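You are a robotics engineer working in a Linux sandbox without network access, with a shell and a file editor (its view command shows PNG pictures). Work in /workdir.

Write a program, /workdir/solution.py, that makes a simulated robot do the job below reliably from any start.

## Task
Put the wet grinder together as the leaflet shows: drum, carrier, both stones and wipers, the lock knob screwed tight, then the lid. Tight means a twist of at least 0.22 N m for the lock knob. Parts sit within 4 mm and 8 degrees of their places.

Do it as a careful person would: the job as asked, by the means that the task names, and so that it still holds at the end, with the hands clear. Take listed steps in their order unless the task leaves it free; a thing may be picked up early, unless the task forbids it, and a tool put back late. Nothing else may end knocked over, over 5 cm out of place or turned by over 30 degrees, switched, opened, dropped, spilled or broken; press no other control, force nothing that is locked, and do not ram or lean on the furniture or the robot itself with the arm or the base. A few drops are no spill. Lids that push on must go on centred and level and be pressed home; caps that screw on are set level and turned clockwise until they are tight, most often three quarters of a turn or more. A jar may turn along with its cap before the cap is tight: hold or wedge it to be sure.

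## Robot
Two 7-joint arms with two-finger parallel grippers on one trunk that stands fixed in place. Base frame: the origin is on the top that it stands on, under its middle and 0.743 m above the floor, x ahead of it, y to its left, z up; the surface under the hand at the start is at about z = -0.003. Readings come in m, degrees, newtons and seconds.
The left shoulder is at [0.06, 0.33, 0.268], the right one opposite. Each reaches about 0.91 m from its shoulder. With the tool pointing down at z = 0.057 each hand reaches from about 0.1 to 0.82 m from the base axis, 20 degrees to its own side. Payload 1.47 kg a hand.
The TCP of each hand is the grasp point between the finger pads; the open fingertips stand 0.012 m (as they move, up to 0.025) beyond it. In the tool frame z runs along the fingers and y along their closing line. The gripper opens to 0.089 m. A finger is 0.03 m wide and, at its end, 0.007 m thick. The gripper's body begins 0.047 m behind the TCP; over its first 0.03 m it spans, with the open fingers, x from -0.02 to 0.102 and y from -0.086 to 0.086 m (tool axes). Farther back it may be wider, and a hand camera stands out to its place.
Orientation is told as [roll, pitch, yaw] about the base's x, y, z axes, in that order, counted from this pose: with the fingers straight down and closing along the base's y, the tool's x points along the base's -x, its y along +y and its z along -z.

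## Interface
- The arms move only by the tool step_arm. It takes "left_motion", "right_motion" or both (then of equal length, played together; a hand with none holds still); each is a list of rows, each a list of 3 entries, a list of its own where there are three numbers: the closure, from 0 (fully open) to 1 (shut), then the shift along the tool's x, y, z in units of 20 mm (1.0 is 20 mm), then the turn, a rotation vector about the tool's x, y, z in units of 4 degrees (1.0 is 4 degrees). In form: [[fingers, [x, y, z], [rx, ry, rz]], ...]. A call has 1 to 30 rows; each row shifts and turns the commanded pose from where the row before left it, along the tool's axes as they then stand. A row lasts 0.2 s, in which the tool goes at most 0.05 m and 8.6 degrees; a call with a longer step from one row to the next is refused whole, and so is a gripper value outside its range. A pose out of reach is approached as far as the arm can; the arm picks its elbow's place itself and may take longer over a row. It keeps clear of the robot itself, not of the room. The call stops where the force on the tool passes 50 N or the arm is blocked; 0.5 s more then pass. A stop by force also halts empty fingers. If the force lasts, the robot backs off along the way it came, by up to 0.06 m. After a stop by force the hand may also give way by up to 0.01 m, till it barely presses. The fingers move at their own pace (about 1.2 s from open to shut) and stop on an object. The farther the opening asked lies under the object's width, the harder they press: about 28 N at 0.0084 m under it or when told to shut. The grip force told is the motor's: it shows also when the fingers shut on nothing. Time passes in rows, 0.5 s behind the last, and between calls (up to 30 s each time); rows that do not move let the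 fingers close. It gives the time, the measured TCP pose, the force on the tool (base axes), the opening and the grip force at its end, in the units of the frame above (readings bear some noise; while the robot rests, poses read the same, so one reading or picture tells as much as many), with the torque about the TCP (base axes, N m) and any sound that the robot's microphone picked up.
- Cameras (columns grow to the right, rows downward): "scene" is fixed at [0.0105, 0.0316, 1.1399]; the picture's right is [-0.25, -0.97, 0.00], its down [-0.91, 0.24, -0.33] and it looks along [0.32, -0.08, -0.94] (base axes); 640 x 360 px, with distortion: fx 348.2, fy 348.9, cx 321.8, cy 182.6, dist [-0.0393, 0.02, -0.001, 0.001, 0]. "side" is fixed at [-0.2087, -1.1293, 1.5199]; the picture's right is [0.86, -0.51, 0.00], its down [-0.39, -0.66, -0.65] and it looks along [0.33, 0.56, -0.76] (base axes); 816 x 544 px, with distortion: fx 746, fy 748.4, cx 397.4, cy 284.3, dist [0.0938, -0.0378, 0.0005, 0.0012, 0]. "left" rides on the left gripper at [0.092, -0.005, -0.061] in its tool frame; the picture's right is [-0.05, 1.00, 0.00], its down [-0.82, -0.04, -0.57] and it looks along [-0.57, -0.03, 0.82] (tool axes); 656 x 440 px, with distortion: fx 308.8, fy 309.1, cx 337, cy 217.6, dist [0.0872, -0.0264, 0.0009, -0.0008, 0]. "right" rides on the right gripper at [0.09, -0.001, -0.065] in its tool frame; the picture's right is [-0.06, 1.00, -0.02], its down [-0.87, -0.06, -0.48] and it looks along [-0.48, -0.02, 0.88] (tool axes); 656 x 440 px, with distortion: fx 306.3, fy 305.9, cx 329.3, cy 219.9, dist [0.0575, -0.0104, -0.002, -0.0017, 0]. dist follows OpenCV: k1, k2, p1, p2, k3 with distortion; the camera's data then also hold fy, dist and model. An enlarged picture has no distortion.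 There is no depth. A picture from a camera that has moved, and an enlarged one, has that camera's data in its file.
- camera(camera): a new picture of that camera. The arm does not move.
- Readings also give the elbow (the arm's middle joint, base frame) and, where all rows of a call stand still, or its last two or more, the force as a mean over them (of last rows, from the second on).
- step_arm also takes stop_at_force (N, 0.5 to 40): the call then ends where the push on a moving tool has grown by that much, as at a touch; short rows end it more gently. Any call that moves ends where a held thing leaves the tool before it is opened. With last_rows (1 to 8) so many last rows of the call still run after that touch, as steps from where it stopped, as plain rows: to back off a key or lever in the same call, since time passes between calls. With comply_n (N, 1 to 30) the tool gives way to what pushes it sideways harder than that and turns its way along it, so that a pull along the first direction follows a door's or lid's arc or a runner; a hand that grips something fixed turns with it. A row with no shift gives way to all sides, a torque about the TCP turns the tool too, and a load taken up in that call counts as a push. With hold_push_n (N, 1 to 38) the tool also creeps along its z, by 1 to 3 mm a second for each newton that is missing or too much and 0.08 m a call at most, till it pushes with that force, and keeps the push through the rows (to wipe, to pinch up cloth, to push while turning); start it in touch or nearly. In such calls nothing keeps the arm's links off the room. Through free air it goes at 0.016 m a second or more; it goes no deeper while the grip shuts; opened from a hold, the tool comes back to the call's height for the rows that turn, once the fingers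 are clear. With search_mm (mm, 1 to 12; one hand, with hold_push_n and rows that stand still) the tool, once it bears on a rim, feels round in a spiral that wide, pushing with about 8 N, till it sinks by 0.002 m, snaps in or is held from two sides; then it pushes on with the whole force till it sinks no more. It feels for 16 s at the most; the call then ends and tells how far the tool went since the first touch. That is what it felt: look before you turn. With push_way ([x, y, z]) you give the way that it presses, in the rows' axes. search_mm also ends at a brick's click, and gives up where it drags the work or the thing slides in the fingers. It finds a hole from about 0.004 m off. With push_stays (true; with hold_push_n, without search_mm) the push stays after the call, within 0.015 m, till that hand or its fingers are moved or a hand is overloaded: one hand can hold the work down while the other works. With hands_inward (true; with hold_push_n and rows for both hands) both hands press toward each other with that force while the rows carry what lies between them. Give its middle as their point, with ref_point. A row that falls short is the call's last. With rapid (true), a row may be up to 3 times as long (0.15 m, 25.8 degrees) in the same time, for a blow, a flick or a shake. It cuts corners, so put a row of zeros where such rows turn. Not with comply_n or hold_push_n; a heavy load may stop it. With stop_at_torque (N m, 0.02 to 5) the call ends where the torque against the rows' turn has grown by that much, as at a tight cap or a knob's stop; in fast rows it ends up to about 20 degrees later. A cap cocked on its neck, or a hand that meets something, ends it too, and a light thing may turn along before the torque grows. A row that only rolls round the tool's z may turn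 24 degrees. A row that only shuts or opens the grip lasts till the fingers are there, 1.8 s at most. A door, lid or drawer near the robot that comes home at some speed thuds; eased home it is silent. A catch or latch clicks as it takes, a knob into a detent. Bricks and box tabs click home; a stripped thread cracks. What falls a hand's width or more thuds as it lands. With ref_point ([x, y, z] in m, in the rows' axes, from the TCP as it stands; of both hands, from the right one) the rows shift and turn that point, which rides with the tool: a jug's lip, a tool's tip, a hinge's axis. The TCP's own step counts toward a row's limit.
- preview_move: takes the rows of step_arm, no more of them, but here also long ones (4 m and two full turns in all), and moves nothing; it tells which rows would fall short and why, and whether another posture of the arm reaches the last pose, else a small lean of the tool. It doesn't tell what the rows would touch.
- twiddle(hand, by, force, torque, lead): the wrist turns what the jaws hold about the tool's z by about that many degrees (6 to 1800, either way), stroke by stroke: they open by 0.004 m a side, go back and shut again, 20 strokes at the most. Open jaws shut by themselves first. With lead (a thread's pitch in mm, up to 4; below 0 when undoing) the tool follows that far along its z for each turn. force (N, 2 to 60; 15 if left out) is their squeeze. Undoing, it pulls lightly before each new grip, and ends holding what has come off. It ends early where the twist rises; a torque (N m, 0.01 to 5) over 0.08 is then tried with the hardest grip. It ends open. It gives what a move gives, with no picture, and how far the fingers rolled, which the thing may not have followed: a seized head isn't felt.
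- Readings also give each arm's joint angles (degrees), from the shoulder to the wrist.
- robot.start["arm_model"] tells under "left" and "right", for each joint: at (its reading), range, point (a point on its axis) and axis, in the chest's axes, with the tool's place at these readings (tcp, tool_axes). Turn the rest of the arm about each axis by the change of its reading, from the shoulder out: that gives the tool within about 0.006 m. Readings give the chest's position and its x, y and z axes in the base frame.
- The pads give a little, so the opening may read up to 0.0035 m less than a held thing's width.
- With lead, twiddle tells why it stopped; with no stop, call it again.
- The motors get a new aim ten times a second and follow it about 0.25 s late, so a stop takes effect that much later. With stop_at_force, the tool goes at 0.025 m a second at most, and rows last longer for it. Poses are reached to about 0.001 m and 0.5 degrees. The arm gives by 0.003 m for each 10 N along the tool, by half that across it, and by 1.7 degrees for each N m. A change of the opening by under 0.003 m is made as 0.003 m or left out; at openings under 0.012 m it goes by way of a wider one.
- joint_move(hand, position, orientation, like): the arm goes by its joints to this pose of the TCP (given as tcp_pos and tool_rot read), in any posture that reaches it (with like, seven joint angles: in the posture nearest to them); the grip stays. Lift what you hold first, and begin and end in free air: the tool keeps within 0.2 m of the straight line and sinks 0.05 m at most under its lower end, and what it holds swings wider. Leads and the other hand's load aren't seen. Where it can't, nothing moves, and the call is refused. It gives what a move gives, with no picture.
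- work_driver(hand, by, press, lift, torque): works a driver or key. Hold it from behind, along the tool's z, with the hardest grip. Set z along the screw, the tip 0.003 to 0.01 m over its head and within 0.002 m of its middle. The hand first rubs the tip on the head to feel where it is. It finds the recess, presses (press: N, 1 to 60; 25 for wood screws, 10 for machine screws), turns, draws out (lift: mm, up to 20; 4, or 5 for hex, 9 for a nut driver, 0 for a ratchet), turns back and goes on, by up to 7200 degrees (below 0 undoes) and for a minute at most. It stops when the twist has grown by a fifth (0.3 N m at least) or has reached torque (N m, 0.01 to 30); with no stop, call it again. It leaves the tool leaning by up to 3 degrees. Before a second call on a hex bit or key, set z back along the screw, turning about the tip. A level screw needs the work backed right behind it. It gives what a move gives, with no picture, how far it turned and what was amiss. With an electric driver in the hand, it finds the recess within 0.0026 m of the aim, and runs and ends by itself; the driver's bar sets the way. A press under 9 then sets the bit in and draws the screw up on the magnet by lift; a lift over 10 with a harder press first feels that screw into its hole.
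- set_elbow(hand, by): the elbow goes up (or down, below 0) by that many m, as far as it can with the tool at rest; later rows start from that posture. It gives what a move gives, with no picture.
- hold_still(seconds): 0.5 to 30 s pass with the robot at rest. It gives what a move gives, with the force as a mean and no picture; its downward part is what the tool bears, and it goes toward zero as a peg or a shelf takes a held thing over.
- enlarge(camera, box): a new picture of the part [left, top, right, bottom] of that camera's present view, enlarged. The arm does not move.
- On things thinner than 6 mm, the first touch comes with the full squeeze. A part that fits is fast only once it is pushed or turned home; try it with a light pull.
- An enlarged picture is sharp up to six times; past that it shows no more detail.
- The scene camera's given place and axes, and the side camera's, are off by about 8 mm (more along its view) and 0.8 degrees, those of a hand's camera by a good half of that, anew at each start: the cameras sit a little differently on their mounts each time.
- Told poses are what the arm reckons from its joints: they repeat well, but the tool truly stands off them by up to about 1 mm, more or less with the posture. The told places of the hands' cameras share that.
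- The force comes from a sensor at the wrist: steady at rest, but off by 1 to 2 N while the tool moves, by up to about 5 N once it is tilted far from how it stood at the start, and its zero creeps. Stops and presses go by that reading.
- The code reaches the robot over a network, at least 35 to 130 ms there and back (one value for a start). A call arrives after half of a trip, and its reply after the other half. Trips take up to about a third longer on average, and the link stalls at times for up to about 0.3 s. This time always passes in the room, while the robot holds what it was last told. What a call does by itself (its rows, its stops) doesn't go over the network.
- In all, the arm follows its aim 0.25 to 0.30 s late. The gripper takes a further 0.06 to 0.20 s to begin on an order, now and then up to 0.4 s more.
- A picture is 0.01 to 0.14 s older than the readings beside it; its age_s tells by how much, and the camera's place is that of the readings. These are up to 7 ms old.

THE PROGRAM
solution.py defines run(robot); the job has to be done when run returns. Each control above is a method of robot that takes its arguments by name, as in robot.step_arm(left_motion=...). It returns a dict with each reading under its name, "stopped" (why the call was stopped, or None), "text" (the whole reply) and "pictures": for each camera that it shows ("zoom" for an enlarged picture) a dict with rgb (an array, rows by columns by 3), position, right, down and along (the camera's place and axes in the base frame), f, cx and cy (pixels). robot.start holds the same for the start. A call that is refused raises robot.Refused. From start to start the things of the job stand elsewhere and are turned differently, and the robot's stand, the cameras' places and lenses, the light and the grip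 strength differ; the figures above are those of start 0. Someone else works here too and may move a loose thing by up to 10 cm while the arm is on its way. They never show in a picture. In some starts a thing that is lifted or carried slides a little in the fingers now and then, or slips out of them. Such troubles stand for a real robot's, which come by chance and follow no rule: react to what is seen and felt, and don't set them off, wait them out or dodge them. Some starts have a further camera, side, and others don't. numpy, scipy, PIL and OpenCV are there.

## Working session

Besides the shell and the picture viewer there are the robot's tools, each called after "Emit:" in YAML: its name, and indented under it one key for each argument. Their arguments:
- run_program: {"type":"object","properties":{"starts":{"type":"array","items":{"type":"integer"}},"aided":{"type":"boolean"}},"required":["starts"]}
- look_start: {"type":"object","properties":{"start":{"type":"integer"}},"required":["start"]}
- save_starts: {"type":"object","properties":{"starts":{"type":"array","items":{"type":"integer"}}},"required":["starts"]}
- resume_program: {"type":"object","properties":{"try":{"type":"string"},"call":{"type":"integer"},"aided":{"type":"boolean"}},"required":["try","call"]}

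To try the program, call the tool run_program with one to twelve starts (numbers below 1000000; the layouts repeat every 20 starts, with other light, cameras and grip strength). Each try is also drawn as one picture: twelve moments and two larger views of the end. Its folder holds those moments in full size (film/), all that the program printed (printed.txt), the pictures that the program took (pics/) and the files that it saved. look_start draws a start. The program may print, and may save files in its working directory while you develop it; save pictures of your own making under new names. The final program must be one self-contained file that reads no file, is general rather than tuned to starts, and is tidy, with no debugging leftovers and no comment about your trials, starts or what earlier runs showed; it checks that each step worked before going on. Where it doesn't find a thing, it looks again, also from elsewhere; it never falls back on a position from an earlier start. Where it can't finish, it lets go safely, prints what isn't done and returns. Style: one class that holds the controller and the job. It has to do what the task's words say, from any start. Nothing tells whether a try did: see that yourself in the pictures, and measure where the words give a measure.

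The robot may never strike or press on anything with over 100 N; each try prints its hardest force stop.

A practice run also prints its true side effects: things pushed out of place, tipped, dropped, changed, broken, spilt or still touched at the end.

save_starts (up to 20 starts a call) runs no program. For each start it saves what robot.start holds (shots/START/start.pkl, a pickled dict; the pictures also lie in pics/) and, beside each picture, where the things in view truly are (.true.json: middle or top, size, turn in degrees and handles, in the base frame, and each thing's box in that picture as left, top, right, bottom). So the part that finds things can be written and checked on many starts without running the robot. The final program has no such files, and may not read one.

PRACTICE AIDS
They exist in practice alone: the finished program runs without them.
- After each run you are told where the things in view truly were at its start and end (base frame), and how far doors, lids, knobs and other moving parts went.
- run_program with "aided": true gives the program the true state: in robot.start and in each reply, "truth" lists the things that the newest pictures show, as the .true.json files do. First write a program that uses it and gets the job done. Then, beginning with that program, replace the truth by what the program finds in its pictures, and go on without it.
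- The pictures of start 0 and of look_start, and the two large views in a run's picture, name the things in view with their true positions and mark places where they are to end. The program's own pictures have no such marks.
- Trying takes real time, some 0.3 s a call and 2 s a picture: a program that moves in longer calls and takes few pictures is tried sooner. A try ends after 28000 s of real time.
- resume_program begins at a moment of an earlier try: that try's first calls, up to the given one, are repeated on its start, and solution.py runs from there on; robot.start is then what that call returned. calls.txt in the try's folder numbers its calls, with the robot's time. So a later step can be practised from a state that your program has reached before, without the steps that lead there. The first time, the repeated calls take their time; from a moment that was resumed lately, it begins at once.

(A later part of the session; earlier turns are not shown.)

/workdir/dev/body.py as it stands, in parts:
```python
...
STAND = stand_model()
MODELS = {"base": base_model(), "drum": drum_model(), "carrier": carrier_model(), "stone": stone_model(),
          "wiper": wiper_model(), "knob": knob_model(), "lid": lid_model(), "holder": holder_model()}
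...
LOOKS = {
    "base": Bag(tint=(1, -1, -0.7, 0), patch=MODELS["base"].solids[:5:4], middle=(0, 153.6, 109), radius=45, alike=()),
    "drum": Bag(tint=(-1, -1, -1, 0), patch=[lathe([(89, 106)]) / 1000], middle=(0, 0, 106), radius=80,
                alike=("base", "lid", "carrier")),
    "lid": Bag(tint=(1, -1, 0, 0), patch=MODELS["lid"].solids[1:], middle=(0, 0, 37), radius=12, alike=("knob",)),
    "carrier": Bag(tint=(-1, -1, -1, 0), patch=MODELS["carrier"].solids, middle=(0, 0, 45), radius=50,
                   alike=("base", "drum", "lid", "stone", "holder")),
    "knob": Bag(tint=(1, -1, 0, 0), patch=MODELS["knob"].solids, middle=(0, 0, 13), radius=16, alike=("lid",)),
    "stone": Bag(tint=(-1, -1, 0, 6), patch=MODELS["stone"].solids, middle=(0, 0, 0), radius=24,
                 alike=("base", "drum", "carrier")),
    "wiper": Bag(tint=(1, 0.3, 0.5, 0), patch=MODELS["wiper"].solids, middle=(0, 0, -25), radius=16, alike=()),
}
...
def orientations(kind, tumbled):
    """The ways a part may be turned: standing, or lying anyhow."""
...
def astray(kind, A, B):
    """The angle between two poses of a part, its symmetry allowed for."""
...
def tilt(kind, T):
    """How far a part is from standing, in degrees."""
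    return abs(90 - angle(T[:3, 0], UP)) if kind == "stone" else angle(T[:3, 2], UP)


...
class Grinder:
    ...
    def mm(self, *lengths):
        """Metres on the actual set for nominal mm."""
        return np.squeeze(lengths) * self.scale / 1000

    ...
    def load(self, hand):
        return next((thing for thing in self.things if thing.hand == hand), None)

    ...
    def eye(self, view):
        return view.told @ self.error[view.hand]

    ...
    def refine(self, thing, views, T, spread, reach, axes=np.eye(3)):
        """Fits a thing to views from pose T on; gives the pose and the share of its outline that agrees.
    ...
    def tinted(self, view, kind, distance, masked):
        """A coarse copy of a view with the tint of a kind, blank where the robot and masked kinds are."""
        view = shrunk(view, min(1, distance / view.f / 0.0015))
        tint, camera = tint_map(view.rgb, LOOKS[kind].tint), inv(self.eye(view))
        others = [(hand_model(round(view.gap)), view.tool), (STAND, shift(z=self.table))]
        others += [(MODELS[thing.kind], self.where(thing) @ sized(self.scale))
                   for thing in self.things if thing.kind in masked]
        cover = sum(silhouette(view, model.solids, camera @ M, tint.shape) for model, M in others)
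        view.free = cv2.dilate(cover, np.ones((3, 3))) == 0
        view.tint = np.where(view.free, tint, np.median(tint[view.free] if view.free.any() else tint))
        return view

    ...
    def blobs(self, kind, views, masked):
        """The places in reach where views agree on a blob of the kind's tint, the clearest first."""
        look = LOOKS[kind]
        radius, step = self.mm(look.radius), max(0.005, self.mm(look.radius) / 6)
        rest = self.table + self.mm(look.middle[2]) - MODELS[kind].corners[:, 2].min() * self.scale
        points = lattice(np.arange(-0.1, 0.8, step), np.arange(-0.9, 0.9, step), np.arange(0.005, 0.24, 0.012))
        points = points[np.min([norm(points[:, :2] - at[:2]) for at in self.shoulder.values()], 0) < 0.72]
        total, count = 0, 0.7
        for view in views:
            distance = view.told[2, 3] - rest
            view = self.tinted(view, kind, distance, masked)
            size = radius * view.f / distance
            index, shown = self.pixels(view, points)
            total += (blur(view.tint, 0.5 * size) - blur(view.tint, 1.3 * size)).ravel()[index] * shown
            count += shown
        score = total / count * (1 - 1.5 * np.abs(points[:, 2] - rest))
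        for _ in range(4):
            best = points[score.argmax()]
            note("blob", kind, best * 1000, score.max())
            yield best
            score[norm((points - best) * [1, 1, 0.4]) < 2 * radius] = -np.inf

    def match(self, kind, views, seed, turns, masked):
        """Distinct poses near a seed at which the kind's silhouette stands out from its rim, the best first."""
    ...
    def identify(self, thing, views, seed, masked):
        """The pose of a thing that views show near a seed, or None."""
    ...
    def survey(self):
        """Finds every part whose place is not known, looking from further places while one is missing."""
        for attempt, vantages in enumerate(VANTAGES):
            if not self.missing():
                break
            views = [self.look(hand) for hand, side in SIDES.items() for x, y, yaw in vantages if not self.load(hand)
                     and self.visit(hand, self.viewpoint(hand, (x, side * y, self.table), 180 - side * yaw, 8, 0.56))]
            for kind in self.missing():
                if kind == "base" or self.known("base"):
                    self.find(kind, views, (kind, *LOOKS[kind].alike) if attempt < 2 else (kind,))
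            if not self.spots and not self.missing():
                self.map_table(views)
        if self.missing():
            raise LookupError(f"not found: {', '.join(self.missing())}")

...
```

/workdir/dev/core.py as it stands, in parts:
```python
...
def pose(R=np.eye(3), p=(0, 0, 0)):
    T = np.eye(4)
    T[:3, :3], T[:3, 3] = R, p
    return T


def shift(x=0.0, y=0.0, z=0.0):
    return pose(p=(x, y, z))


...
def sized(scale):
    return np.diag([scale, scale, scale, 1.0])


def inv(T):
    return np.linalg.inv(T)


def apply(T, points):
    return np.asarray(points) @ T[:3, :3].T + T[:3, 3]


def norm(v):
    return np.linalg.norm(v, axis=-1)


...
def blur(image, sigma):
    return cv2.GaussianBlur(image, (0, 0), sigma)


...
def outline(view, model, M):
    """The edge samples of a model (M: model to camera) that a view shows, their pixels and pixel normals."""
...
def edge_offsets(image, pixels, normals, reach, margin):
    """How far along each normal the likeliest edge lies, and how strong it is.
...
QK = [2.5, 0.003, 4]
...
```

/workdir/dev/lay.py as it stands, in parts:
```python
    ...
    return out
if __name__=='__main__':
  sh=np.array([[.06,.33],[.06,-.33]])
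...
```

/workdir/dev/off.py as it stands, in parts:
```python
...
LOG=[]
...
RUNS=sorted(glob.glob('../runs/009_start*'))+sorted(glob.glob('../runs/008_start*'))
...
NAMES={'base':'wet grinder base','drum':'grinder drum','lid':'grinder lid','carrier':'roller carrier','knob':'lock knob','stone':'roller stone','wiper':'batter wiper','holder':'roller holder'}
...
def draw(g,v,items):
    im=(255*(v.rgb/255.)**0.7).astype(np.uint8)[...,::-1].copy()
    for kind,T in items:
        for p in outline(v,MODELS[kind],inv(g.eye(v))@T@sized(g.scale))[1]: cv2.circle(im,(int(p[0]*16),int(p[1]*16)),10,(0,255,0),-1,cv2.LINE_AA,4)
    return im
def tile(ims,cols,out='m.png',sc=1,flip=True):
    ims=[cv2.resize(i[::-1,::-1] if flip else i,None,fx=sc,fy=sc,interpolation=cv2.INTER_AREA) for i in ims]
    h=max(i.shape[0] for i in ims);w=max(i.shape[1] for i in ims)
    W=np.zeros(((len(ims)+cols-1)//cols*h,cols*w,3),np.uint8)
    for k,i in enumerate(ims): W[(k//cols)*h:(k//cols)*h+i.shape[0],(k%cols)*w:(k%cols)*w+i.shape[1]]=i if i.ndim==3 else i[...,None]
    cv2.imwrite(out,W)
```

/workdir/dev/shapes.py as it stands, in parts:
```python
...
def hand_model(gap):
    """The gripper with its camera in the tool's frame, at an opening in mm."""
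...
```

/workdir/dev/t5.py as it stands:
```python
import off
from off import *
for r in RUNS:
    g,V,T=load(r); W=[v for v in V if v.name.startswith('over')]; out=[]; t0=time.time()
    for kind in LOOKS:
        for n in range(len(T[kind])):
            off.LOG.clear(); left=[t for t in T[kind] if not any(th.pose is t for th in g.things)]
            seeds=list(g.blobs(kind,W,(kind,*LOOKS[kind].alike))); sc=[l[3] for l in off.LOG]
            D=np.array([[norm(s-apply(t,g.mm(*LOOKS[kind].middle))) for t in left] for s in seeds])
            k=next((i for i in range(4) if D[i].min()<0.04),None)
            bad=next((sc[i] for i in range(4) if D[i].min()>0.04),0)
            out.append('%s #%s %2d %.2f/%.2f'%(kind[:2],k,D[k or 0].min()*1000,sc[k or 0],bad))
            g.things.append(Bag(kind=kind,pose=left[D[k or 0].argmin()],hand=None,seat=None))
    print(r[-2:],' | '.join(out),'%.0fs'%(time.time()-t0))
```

```bash
cd /workdir/dev && python - <<'E'
s=open('body.py').read()
s=s.replace("score = total / count * (1 - 1.5 * np.abs(points[:, 2] - rest))","score = total / count * np.interp(np.abs(points[:, 2] - rest), (0.01, 0.04), (1, 0.75))")
s=s.replace('''radius=12, alike=("knob",)),''','''radius=12,
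               alike=("base", "knob")),''').replace('''radius=16, alike=("lid",)),''','''radius=16,
                alike=("base", "lid")),''').replace('''radius=16, alike=()),''','''radius=16,
                 alike=("base", "lid", "knob")),''')
s=s.replace("(kind, *LOOKS[kind].alike) if attempt < 2 else (kind,)","(kind,) if attempt == 1 else (kind, *LOOKS[kind].alike)")
open('body.py','w').write(s)
E
sed -i "s|out.append('%s #%s %2d %.2f/%.2f'%(kind\[:2\],k,D\[k or 0\].min()\*1000,sc\[k or 0\],bad))|out.append('%s #%s %2d %.2f/%.2f'%(kind[:2],k,D[k or 0].min()*1000,sc[k or 0],bad)+(str([np.round(seeds[i]*100).astype(int) for i in range(4) if D[i].min()>0.04][0]) if kind=='wiper' and n else ''))|" t5.py; python t5.py
```

```text
40 ba #0 10 0.85/0.47 | dr #0  9 0.55/0.51 | li #1  7 0.54/0.62 | ca #0 11 0.74/0.36 | kn #0  6 0.64/0.30 | st #0  2 0.65/0.43 | st #0  3 0.65/0.39 | wi #0  2 0.25/0.15 | wi #0 11 0.20/0.13[29 30 11] 4s
41 ba #0 30 0.92/0.64 | dr #0 21 0.60/0.35 | li #1  2 0.50/0.59 | ca #0  6 0.65/0.35 | kn #0  1 0.64/0.23 | st #0 12 0.71/0.40 | st #0 11 0.70/0.41 | wi #0 13 0.27/0.14 | wi #0  6 0.22/0.14[ 23 -18   5] 4s
43 ba #0 16 0.83/0.39 | dr #0 16 0.42/0.35 | li #1  7 0.50/0.60 | ca #0  8 0.58/0.32 | kn #0  7 0.68/0.26 | st #0 15 0.77/0.47 | st #0  3 0.76/0.44 | wi #0  7 0.39/0.25 | wi #0  9 0.35/0.24[35 55  2] 4s
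44 ba #0 14 0.93/0.49 | dr #0 22 0.54/0.34 | li #1  3 0.52/0.65 | ca #0  1 0.59/0.36 | kn #0  2 0.73/0.29 | st #0  7 0.77/0.56 | st #0 12 0.79/0.50 | wi #0  3 0.22/0.14 | wi #0 10 0.20/0.14[45 44 11] 4s
45 ba #0 21 0.94/0.54 | dr #0  6 0.59/0.37 | li #1  6 0.61/0.73 | ca #0  2 0.67/0.38 | kn #0  9 0.78/0.32 | st #0  5 0.59/0.29 | st #0  6 0.60/0.26 | wi #0  2 0.19/0.13 | wi #0 10 0.17/0.13[ 27 -23   5] 4s
46 ba #0  5 0.95/0.51 | dr #0 17 0.49/0.33 | li #0  4 0.49/0.35 | ca #0  2 0.58/0.28 | kn #0  2 0.39/0.19 | st #0  5 0.57/0.37 | st #0  1 0.55/0.30 | wi #0  3 0.21/0.14 | wi #0  4 0.17/0.14[ 21 -23   5] 4s
49 ba #0  3 0.74/0.32 | dr #0 32 0.44/0.28 | li #0  4 0.52/0.50 | ca #0  5 0.52/0.26 | kn #0  4 0.54/0.21 | st #0 15 0.56/0.36 | st #0 17 0.54/0.34 | wi #0 19 0.21/0.15 | wi #0  5 0.24/0.15[29 44 16] 4s
51 ba #0  6 0.68/0.44 | dr #0 27 0.51/0.34 | li #0  2 0.50/0.47 | ca #0  7 0.58/0.39 | kn #0  4 0.51/0.26 | st #0 10 0.59/0.40 | st #0  9 0.58/0.33 | wi #0 21 0.30/0.20 | wi #0  5 0.24/0.15[40 42  0] 4s
52 ba #0 12 0.96/0.38 | dr #0 27 0.39/0.24 | li #0  7 0.59/0.45 | ca #0  7 0.59/0.30 | kn #0 11 0.46/0.29 | st #0  5 0.68/0.42 | st #0 16 0.62/0.39 | wi #0  6 0.22/0.14 | wi #0 18 0.16/0.14[ 31 -40   5] 4s
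59 ba #0 14 0.89/0.55 | dr #0  6 0.41/0.35 | li #0  5 0.41/0.33 | ca #0  3 0.59/0.37 | kn #0  6 0.34/0.20 | st #0  5 0.62/0.38 | st #0  6 0.64/0.39 | wi #0  3 0.24/0.16 | wi #0  3 0.20/0.15[ 16 -44   6] 4s
27 ba #0 13 0.77/0.51 | dr #0  3 0.51/0.35 | li #2 11 0.39/0.59 | ca #0  4 0.63/0.43 | kn #0 10 0.61/0.38 | st #0  4 0.51/0.36 | st #0  4 0.51/0.31 | wi #0  5 0.24/0.14 | wi #0  8 0.24/0.16[16 12 14] 4s
32 ba #0  4 0.87/0.43 | dr #0 19 0.56/0.37 | li #1  7 0.47/0.51 | ca #0 12 0.82/0.49 | kn #0  6 0.52/0.36 | st #0  3 0.69/0.46 | st #0 14 0.67/0.43 | wi #0  8 0.23/0.16 | wi #0 18 0.22/0.16[ 31 -40   5] 4s
```

```bash
cd /workdir/dev && python - <<'E'
s=open('body.py').read()
s=s.replace('''            total += (blur(view.tint, 0.5 * size) - blur(view.tint, 1.3 * size)).ravel()[index] * shown
''','''            tint = np.maximum(view.tint, np.median(view.tint))
            total += (blur(tint, 0.5 * size) - blur(tint, 1.3 * size)).ravel()[index] * shown
''')
open('body.py','w').write(s)
E
python t5.py
cat > t6.py <<'E'
import off
from off import *
rng=np.random.default_rng(1)
if len(sys.argv)>1: QK[:]=eval(sys.argv[1])
for r in RUNS:
    g,V,T=load(r); out=[]; t0=time.time()
    for kind in LOOKS:
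        for n in range(len(T[kind])):
            th=Bag(kind=kind,pose=T[kind][n],hand=None,seat=None)
            if kind!='base':
                off.LOG.clear(); c=apply(th.pose,g.mm(*LOOKS[kind].middle))
                vs=[v for v in V if v.name.startswith('%s %d'%(NAMES[kind],n))]
                P=g.identify(th,vs,c+rng.normal(0,0.008,3),(kind,*LOOKS[kind].alike))
                G=sorted([l for l in off.LOG if l[0]=='guess'],key=lambda l:-l[4])
                out.append('%s %s %s/%s%s'%(kind[:2],'NONE' if P is None else '%.1f %2.0fd'%(norm(P[:3,3]-th.pose[:3,3])*1000,astray(kind,P,th.pose)),'%.2f'%G[0][4],'%.2f'%G[1][4] if len(G)>1 else '-','T' if any(l[2] for l in G) else ''))
            g.things.append(th)
    print(r[-2:],'|'.join(out),'%.0fs'%(time.time()-t0))
E
python t6.py
```

```text
40 ba #0 10 0.84/0.42 | dr #0 15 0.54/0.44 | li #1  7 0.54/0.62 | ca #0 11 0.69/0.34 | kn #0  6 0.64/0.30 | st #0  2 0.63/0.41 | st #0  3 0.63/0.36 | wi #0  3 0.19/0.12 | wi #0 11 0.18/0.13[29 30 12] 4s
41 ba #0 30 0.91/0.64 | dr #0 24 0.59/0.33 | li #1  2 0.50/0.59 | ca #0  6 0.63/0.34 | kn #0  1 0.63/0.23 | st #0 12 0.68/0.39 | st #0 11 0.69/0.41 | wi #0  6 0.18/0.11 | wi #0 13 0.18/0.11[25 36 20] 4s
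43 ba #0 16 0.82/0.39 | dr #0 25 0.41/0.32 | li #1  7 0.50/0.59 | ca #0  8 0.55/0.28 | kn #0  7 0.68/0.26 | st #0 15 0.73/0.44 | st #0  3 0.69/0.39 | wi #0  7 0.36/0.23 | wi #0  9 0.35/0.24[35 55  2] 4s
44 ba #0  4 0.92/0.39 | dr #0 22 0.53/0.32 | li #1  3 0.52/0.63 | ca #0  1 0.57/0.35 | kn #0  2 0.72/0.28 | st #0  7 0.75/0.55 | st #0 12 0.78/0.49 | wi #0  7 0.16/0.11 | wi #0 12 0.18/0.14[45 45 11] 4s
45 ba #0 21 0.93/0.53 | dr #0  6 0.58/0.35 | li #1  6 0.61/0.71 | ca #0  2 0.65/0.37 | kn #0  9 0.76/0.31 | st #0  5 0.59/0.28 | st #0  6 0.59/0.25 | wi #0 10 0.13/0.09 | wi #0 16 0.10/0.08[21 33 11] 4s
46 ba #0  5 0.90/0.49 | dr #0 17 0.48/0.31 | li #0  4 0.49/0.35 | ca #0  2 0.56/0.27 | kn #0  2 0.39/0.19 | st #0  5 0.52/0.34 | st #0  1 0.53/0.29 | wi #0  3 0.13/0.08 | wi #0  4 0.13/0.08[32 33 17] 4s
49 ba #0  3 0.68/0.30 | dr #0 32 0.44/0.27 | li #0  4 0.51/0.49 | ca #0  5 0.51/0.25 | kn #0  4 0.54/0.21 | st #0 15 0.50/0.30 | st #0 17 0.45/0.29 | wi #0  8 0.20/0.14 | wi #0 19 0.23/0.15[29 49  0] 4s
51 ba #0  6 0.68/0.44 | dr #0 27 0.51/0.32 | li #0  2 0.50/0.46 | ca #0  7 0.55/0.38 | kn #0  4 0.50/0.26 | st #0 10 0.55/0.38 | st #0  9 0.56/0.32 | wi #0 10 0.19/0.14 | wi #0  5 0.20/0.13[38 33 18] 3s
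52 ba #0 12 0.89/0.35 | dr #0 27 0.36/0.22 | li #0  7 0.59/0.45 | ca #0 16 0.49/0.25 | kn #0 11 0.46/0.29 | st #0  7 0.60/0.37 | st #0 16 0.55/0.37 | wi #0  6 0.21/0.14 | wi #0 18 0.16/0.12[15 24 16] 3s
59 ba #0 14 0.83/0.52 | dr #0  6 0.40/0.32 | li #0  5 0.36/0.32 | ca #0  3 0.54/0.33 | kn #0  6 0.33/0.20 | st #0  4 0.61/0.38 | st #0  4 0.61/0.38 | wi #0  3 0.16/0.12 | wi #0  5 0.15/0.10[20  1 15] 4s
27 ba #0 13 0.76/0.50 | dr #0 20 0.49/0.29 | li #2 11 0.39/0.58 | ca #0  9 0.58/0.39 | kn #0 10 0.61/0.38 | st #0  6 0.48/0.34 | st #0  4 0.47/0.28 | wi #0  5 0.21/0.12 | wi #0  8 0.22/0.16[16 12 14] 4s
32 ba #0  4 0.83/0.35 | dr #0 19 0.48/0.33 | li #1  7 0.47/0.50 | ca #0 12 0.72/0.43 | kn #0  6 0.51/0.35 | st #0 17 0.64/0.44 | st #0  7 0.65/0.41 | wi #0  8 0.22/0.14 | wi #0 18 0.22/0.14[16 20 22] 4s
40 dr 1.2  0d 0.83/-|li 1.7  0d 0.97/-|ca 1.6  0d 0.88/0.14|kn 1.0  0d 0.97/0.96|st 1.0  0d 0.91/0.54|st 0.5  0d 0.92/0.51|wi 1.2  0d 0.97/0.97|wi 0.3  0d 0.85/0.84 3s
41 dr 0.5  0d 0.80/0.80T|li 1.1  0d 0.98/-|ca 0.7  0d 0.95/0.17|kn 0.4  0d 0.99/0.55|st 0.9  0d 0.91/0.44|st 0.4  0d 0.97/0.41|wi 0.5  0d 0.72/0.72T|wi 0.5  0d 0.78/0.78T 17s
43 dr 0.6  0d 0.82/-|li 1.6  0d 0.86/-|ca 1.7  0d 0.91/0.16|kn 0.8  0d 0.97/0.97|st 0.5  0d 0.93/0.43|st 0.5  0d 0.94/0.48|wi 0.9  0d 0.91/0.91|wi 0.9  0d 0.85/0.79 3s
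44 dr 0.3  0d 0.81/-|li 0.9  0d 0.98/-|ca 0.5  0d 0.90/0.13|kn 1.0  1d 0.98/0.97|st 0.5  0d 0.90/0.47|st 0.7  0d 0.95/0.50|wi 0.8  1d 0.78/0.76T|wi 0.6  0d 0.84/0.84 9s
45 dr NONE 0.62/0.62T|li 0.4  0d 0.96/-|ca 0.9  0d 0.85/0.14|kn 0.6  0d 0.98/0.98|st 0.9  0d 0.90/0.90|st 1.2  1d 0.96/0.96|wi 30.6 13d 0.90/0.72|wi 2.0  0d 0.88/0.87 5s
46 dr 0.8  0d 0.82/-|li 1.0  0d 0.97/-|ca 0.8  0d 0.91/0.16|kn 0.6  0d 0.97/0.97|st 0.8  0d 0.90/0.48|st 1.1  0d 0.92/0.51|wi 0.8  0d 0.74/0.57T|wi 0.4  0d 0.81/0.80 9s
49 dr 0.9  0d 0.80/0.78T|li 0.3  0d 0.94/-|ca 1.0  0d 0.87/0.14|kn 0.7  0d 0.97/0.97|st 1.3  0d 0.91/0.44|st 1.3  1d 0.91/0.49|wi 1.5  0d 0.90/0.90|wi 1.1  0d 0.95/0.56 5s
51 dr 0.9  0d 0.81/-|li 0.5  0d 0.98/-|ca 0.3  0d 0.86/0.17|kn 0.5  0d 0.95/0.95|st 0.7  0d 0.93/0.51|st 0.3  0d 0.94/0.57|wi 0.7  1d 0.91/0.91|wi 0.3  0d 0.84/0.84 3s
52 dr 0.7  0d 0.83/-|li 0.5  0d 0.80/0.79T|ca 0.6  0d 0.84/0.15|kn 0.4  0d 0.99/0.99|st 0.3  0d 0.92/0.42|st 0.4  0d 0.81/0.80T|wi NONE 0.34/0.32T|wi 1.5  0d 0.79/0.79T 24s
59 dr 0.5  0d 0.81/-|li 0.3  0d 0.98/-|ca 0.5  0d 0.88/0.15|kn 1.5  1d 0.99/0.99|st 0.5  0d 0.93/0.91|st 0.3  0d 0.92/0.46|wi 1.2  0d 0.76/0.71T|wi 0.9  0d 0.78/0.77T 16s
27 dr 0.7  0d 0.86/-|li 1.5  0d 0.96/-|ca 0.7  0d 0.87/0.13|kn 1.0  1d 0.99/0.51|st 0.8  0d 0.94/0.41|st 0.6  0d 0.89/0.48|wi 37.4  5d 0.84/0.80|wi NONE 0.40/0.38T 10s
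32 dr 1.2  0d 0.83/-|li 0.7  0d 0.98/-|ca 0.6  0d 0.87/0.18|kn 0.3  0d 0.99/0.62|st 1.9  1d 0.89/0.46|st 1.2  0d 0.81/0.80T|wi NONE 0.39/0.36T|wi 0.5  0d 0.83/0.83 16s
```

```bash
cd /workdir/dev && cat > t7.py <<'E'
import off
from off import *
ims=[]
for tag,kind,n in (('45','drum',0),('45','wiper',0),('52','wiper',0),('27','wiper',0),('27','wiper',1),('32','wiper',0)):
    r=[r for r in RUNS if r.endswith(tag)][0]; g,V,T=load(r)
    vs=[v for v in V if v.name.startswith('%s %d'%(NAMES[kind],n))]
    for v in vs: ims.append(draw(g,v,[(kind,T[kind][n])]))
    for v in vs[:0]:
        t=g.tinted(v,kind,.3,()).tint; ims.append(cv2.resize(np.clip(100+(t-np.median(t))*110,0,255).astype(np.uint8),(656,440)))
tile(ims,4,sc=0.7)
E
python t7.py && echo ok
```

```text
ok
```

View /workdir/dev/m.png

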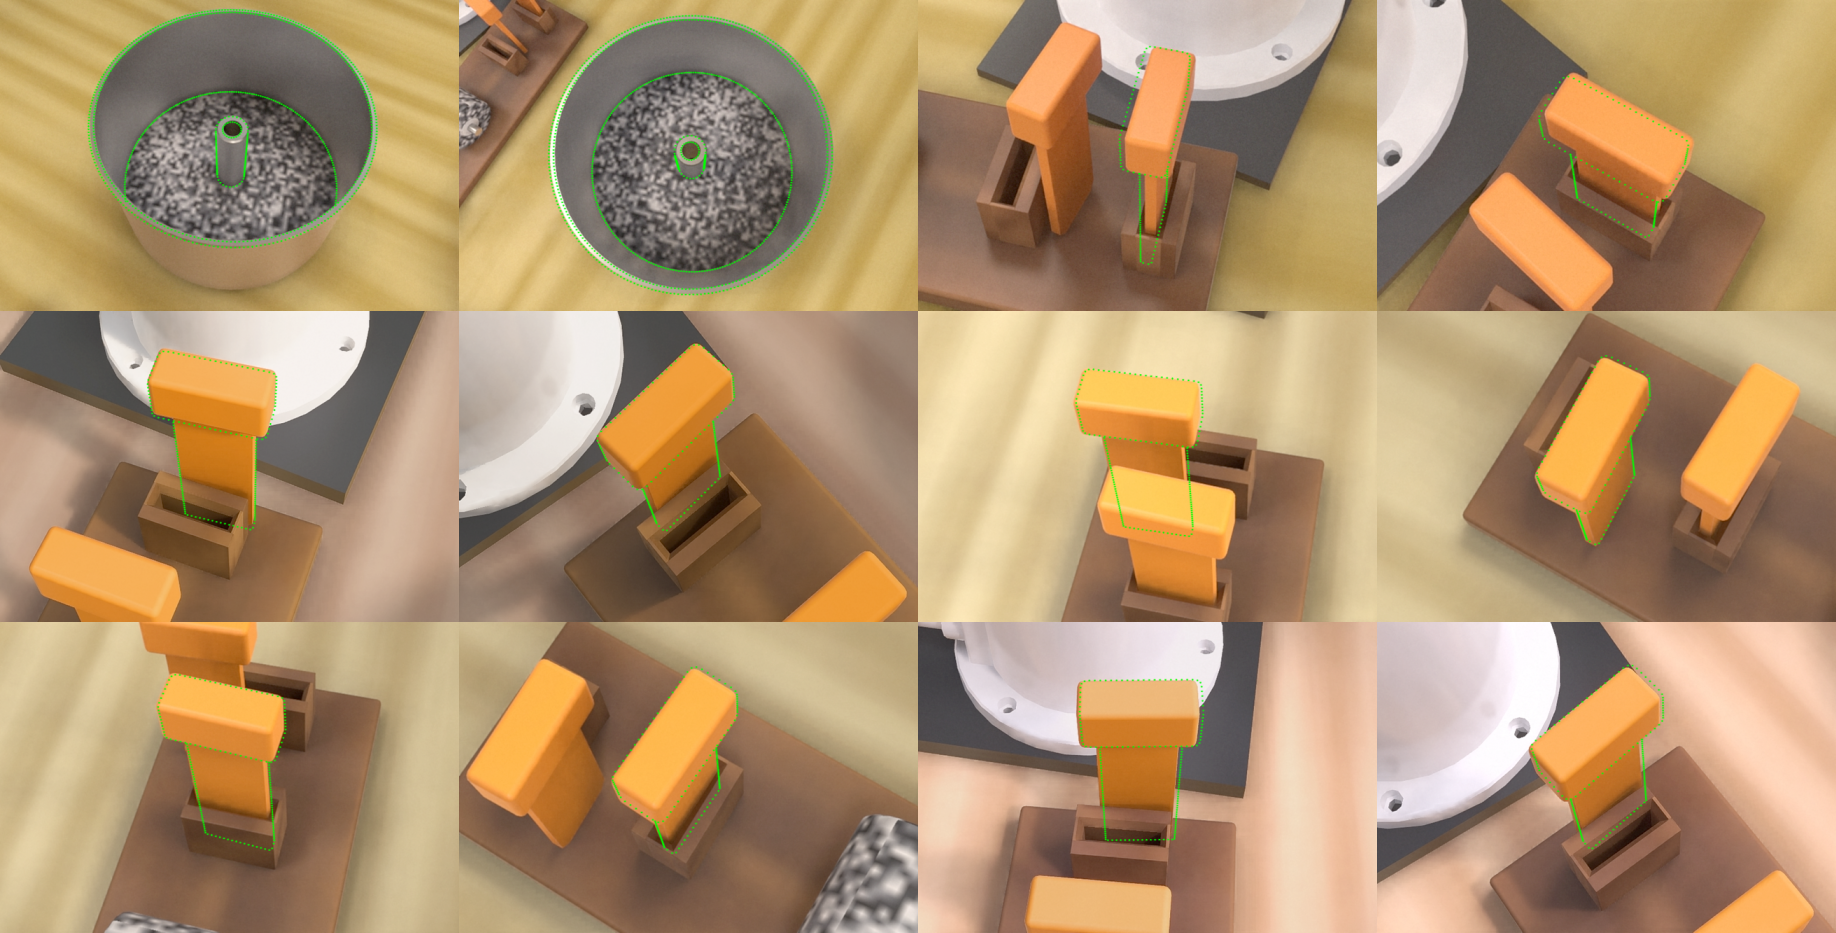

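```bash
cd /workdir/dev && python - <<'E'
s=open('body.py').read()
s=s.replace('''        others = [(hand_model(round(view.gap)), view.tool), (STAND, shift(z=self.table))]
''','''        others = [(hand_model(round(view.gap)), view.tool)] + [(STAND, shift(z=self.table))] * ("stand" in masked)
''')
s=s.replace('alike=("base", "lid", "carrier")','alike=("stand", "base", "lid", "carrier")').replace('alike=("base", "drum", "lid", "stone", "holder")','alike=("stand", "base", "drum", "lid", "stone", "holder")').replace('alike=("base", "drum", "carrier")','alike=("stand", "base", "drum", "carrier")')
open('body.py','w').write(s)
E
cat > t8.py <<'E'
import off
from off import *
def marks(g,v,kind,T):
    im=(255*(v.rgb/255.)**0.7).astype(np.uint8)[...,::-1].copy(); M=inv(g.eye(v))@T@sized(g.scale)
    k,px,n=outline(v,MODELS[kind],M); per=v.f/apply(M,MODELS[kind].points[k])[:,2].mean()/1000; w=max(1.5,.7*per)
    o,st=edge_offsets(v.image,px,n,w,3+int(QK[2]*per))
    for p,a,b in zip(px,o,st): cv2.circle(im,(int(p[0]*16),int(p[1]*16)),14,(0,0,255) if b<=.006 else (255,0,0) if abs(a)>.7*w else (0,255,0),-1,cv2.LINE_AA,4)
    return im
if __name__=='__main__':
  ims=[]
  for tag,kind,n in (('45','drum',0),('41','drum',0),('41','wiper',0)):
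    r=[r for r in RUNS if r.endswith(tag)][0]; g,V,T=load(r)
    vs=[v for v in V if v.name.startswith('%s %d'%(NAMES[kind],n))]; th=Bag(kind=kind,pose=T[kind][n],hand=None,seat=None)
    P,sh=g.refine(th,vs,th.pose,[5,5,5,2,2,8],4); print(sh,(P-th.pose)[:3,3]*1000,tilt(kind,P))
    ims+=[marks(g,v,kind,P) for v in vs]
    G=g.match(kind,vs,apply(th.pose,g.mm(*LOOKS[kind].middle)),orientations(kind,False),(kind,*LOOKS[kind].alike))[0]; print((G.pose-th.pose)[:3,3]*1000)
  tile(ims,3,sc=1)
E
python t8.py && echo ok
```

```text
0.6177835275186947 [0.55 0.88 0.38] 0.12298196452480328
[ 0.  0. -0.]
0.7918822753332859 [ 0.15  0.48 -0.27] 0.1943510673909427
[ 0.  0. -0.]
0.7211995246303947 [ 0.45 -0.08 -0.22] 0.06580967530004414
[3. 0. 3.]
ok
```

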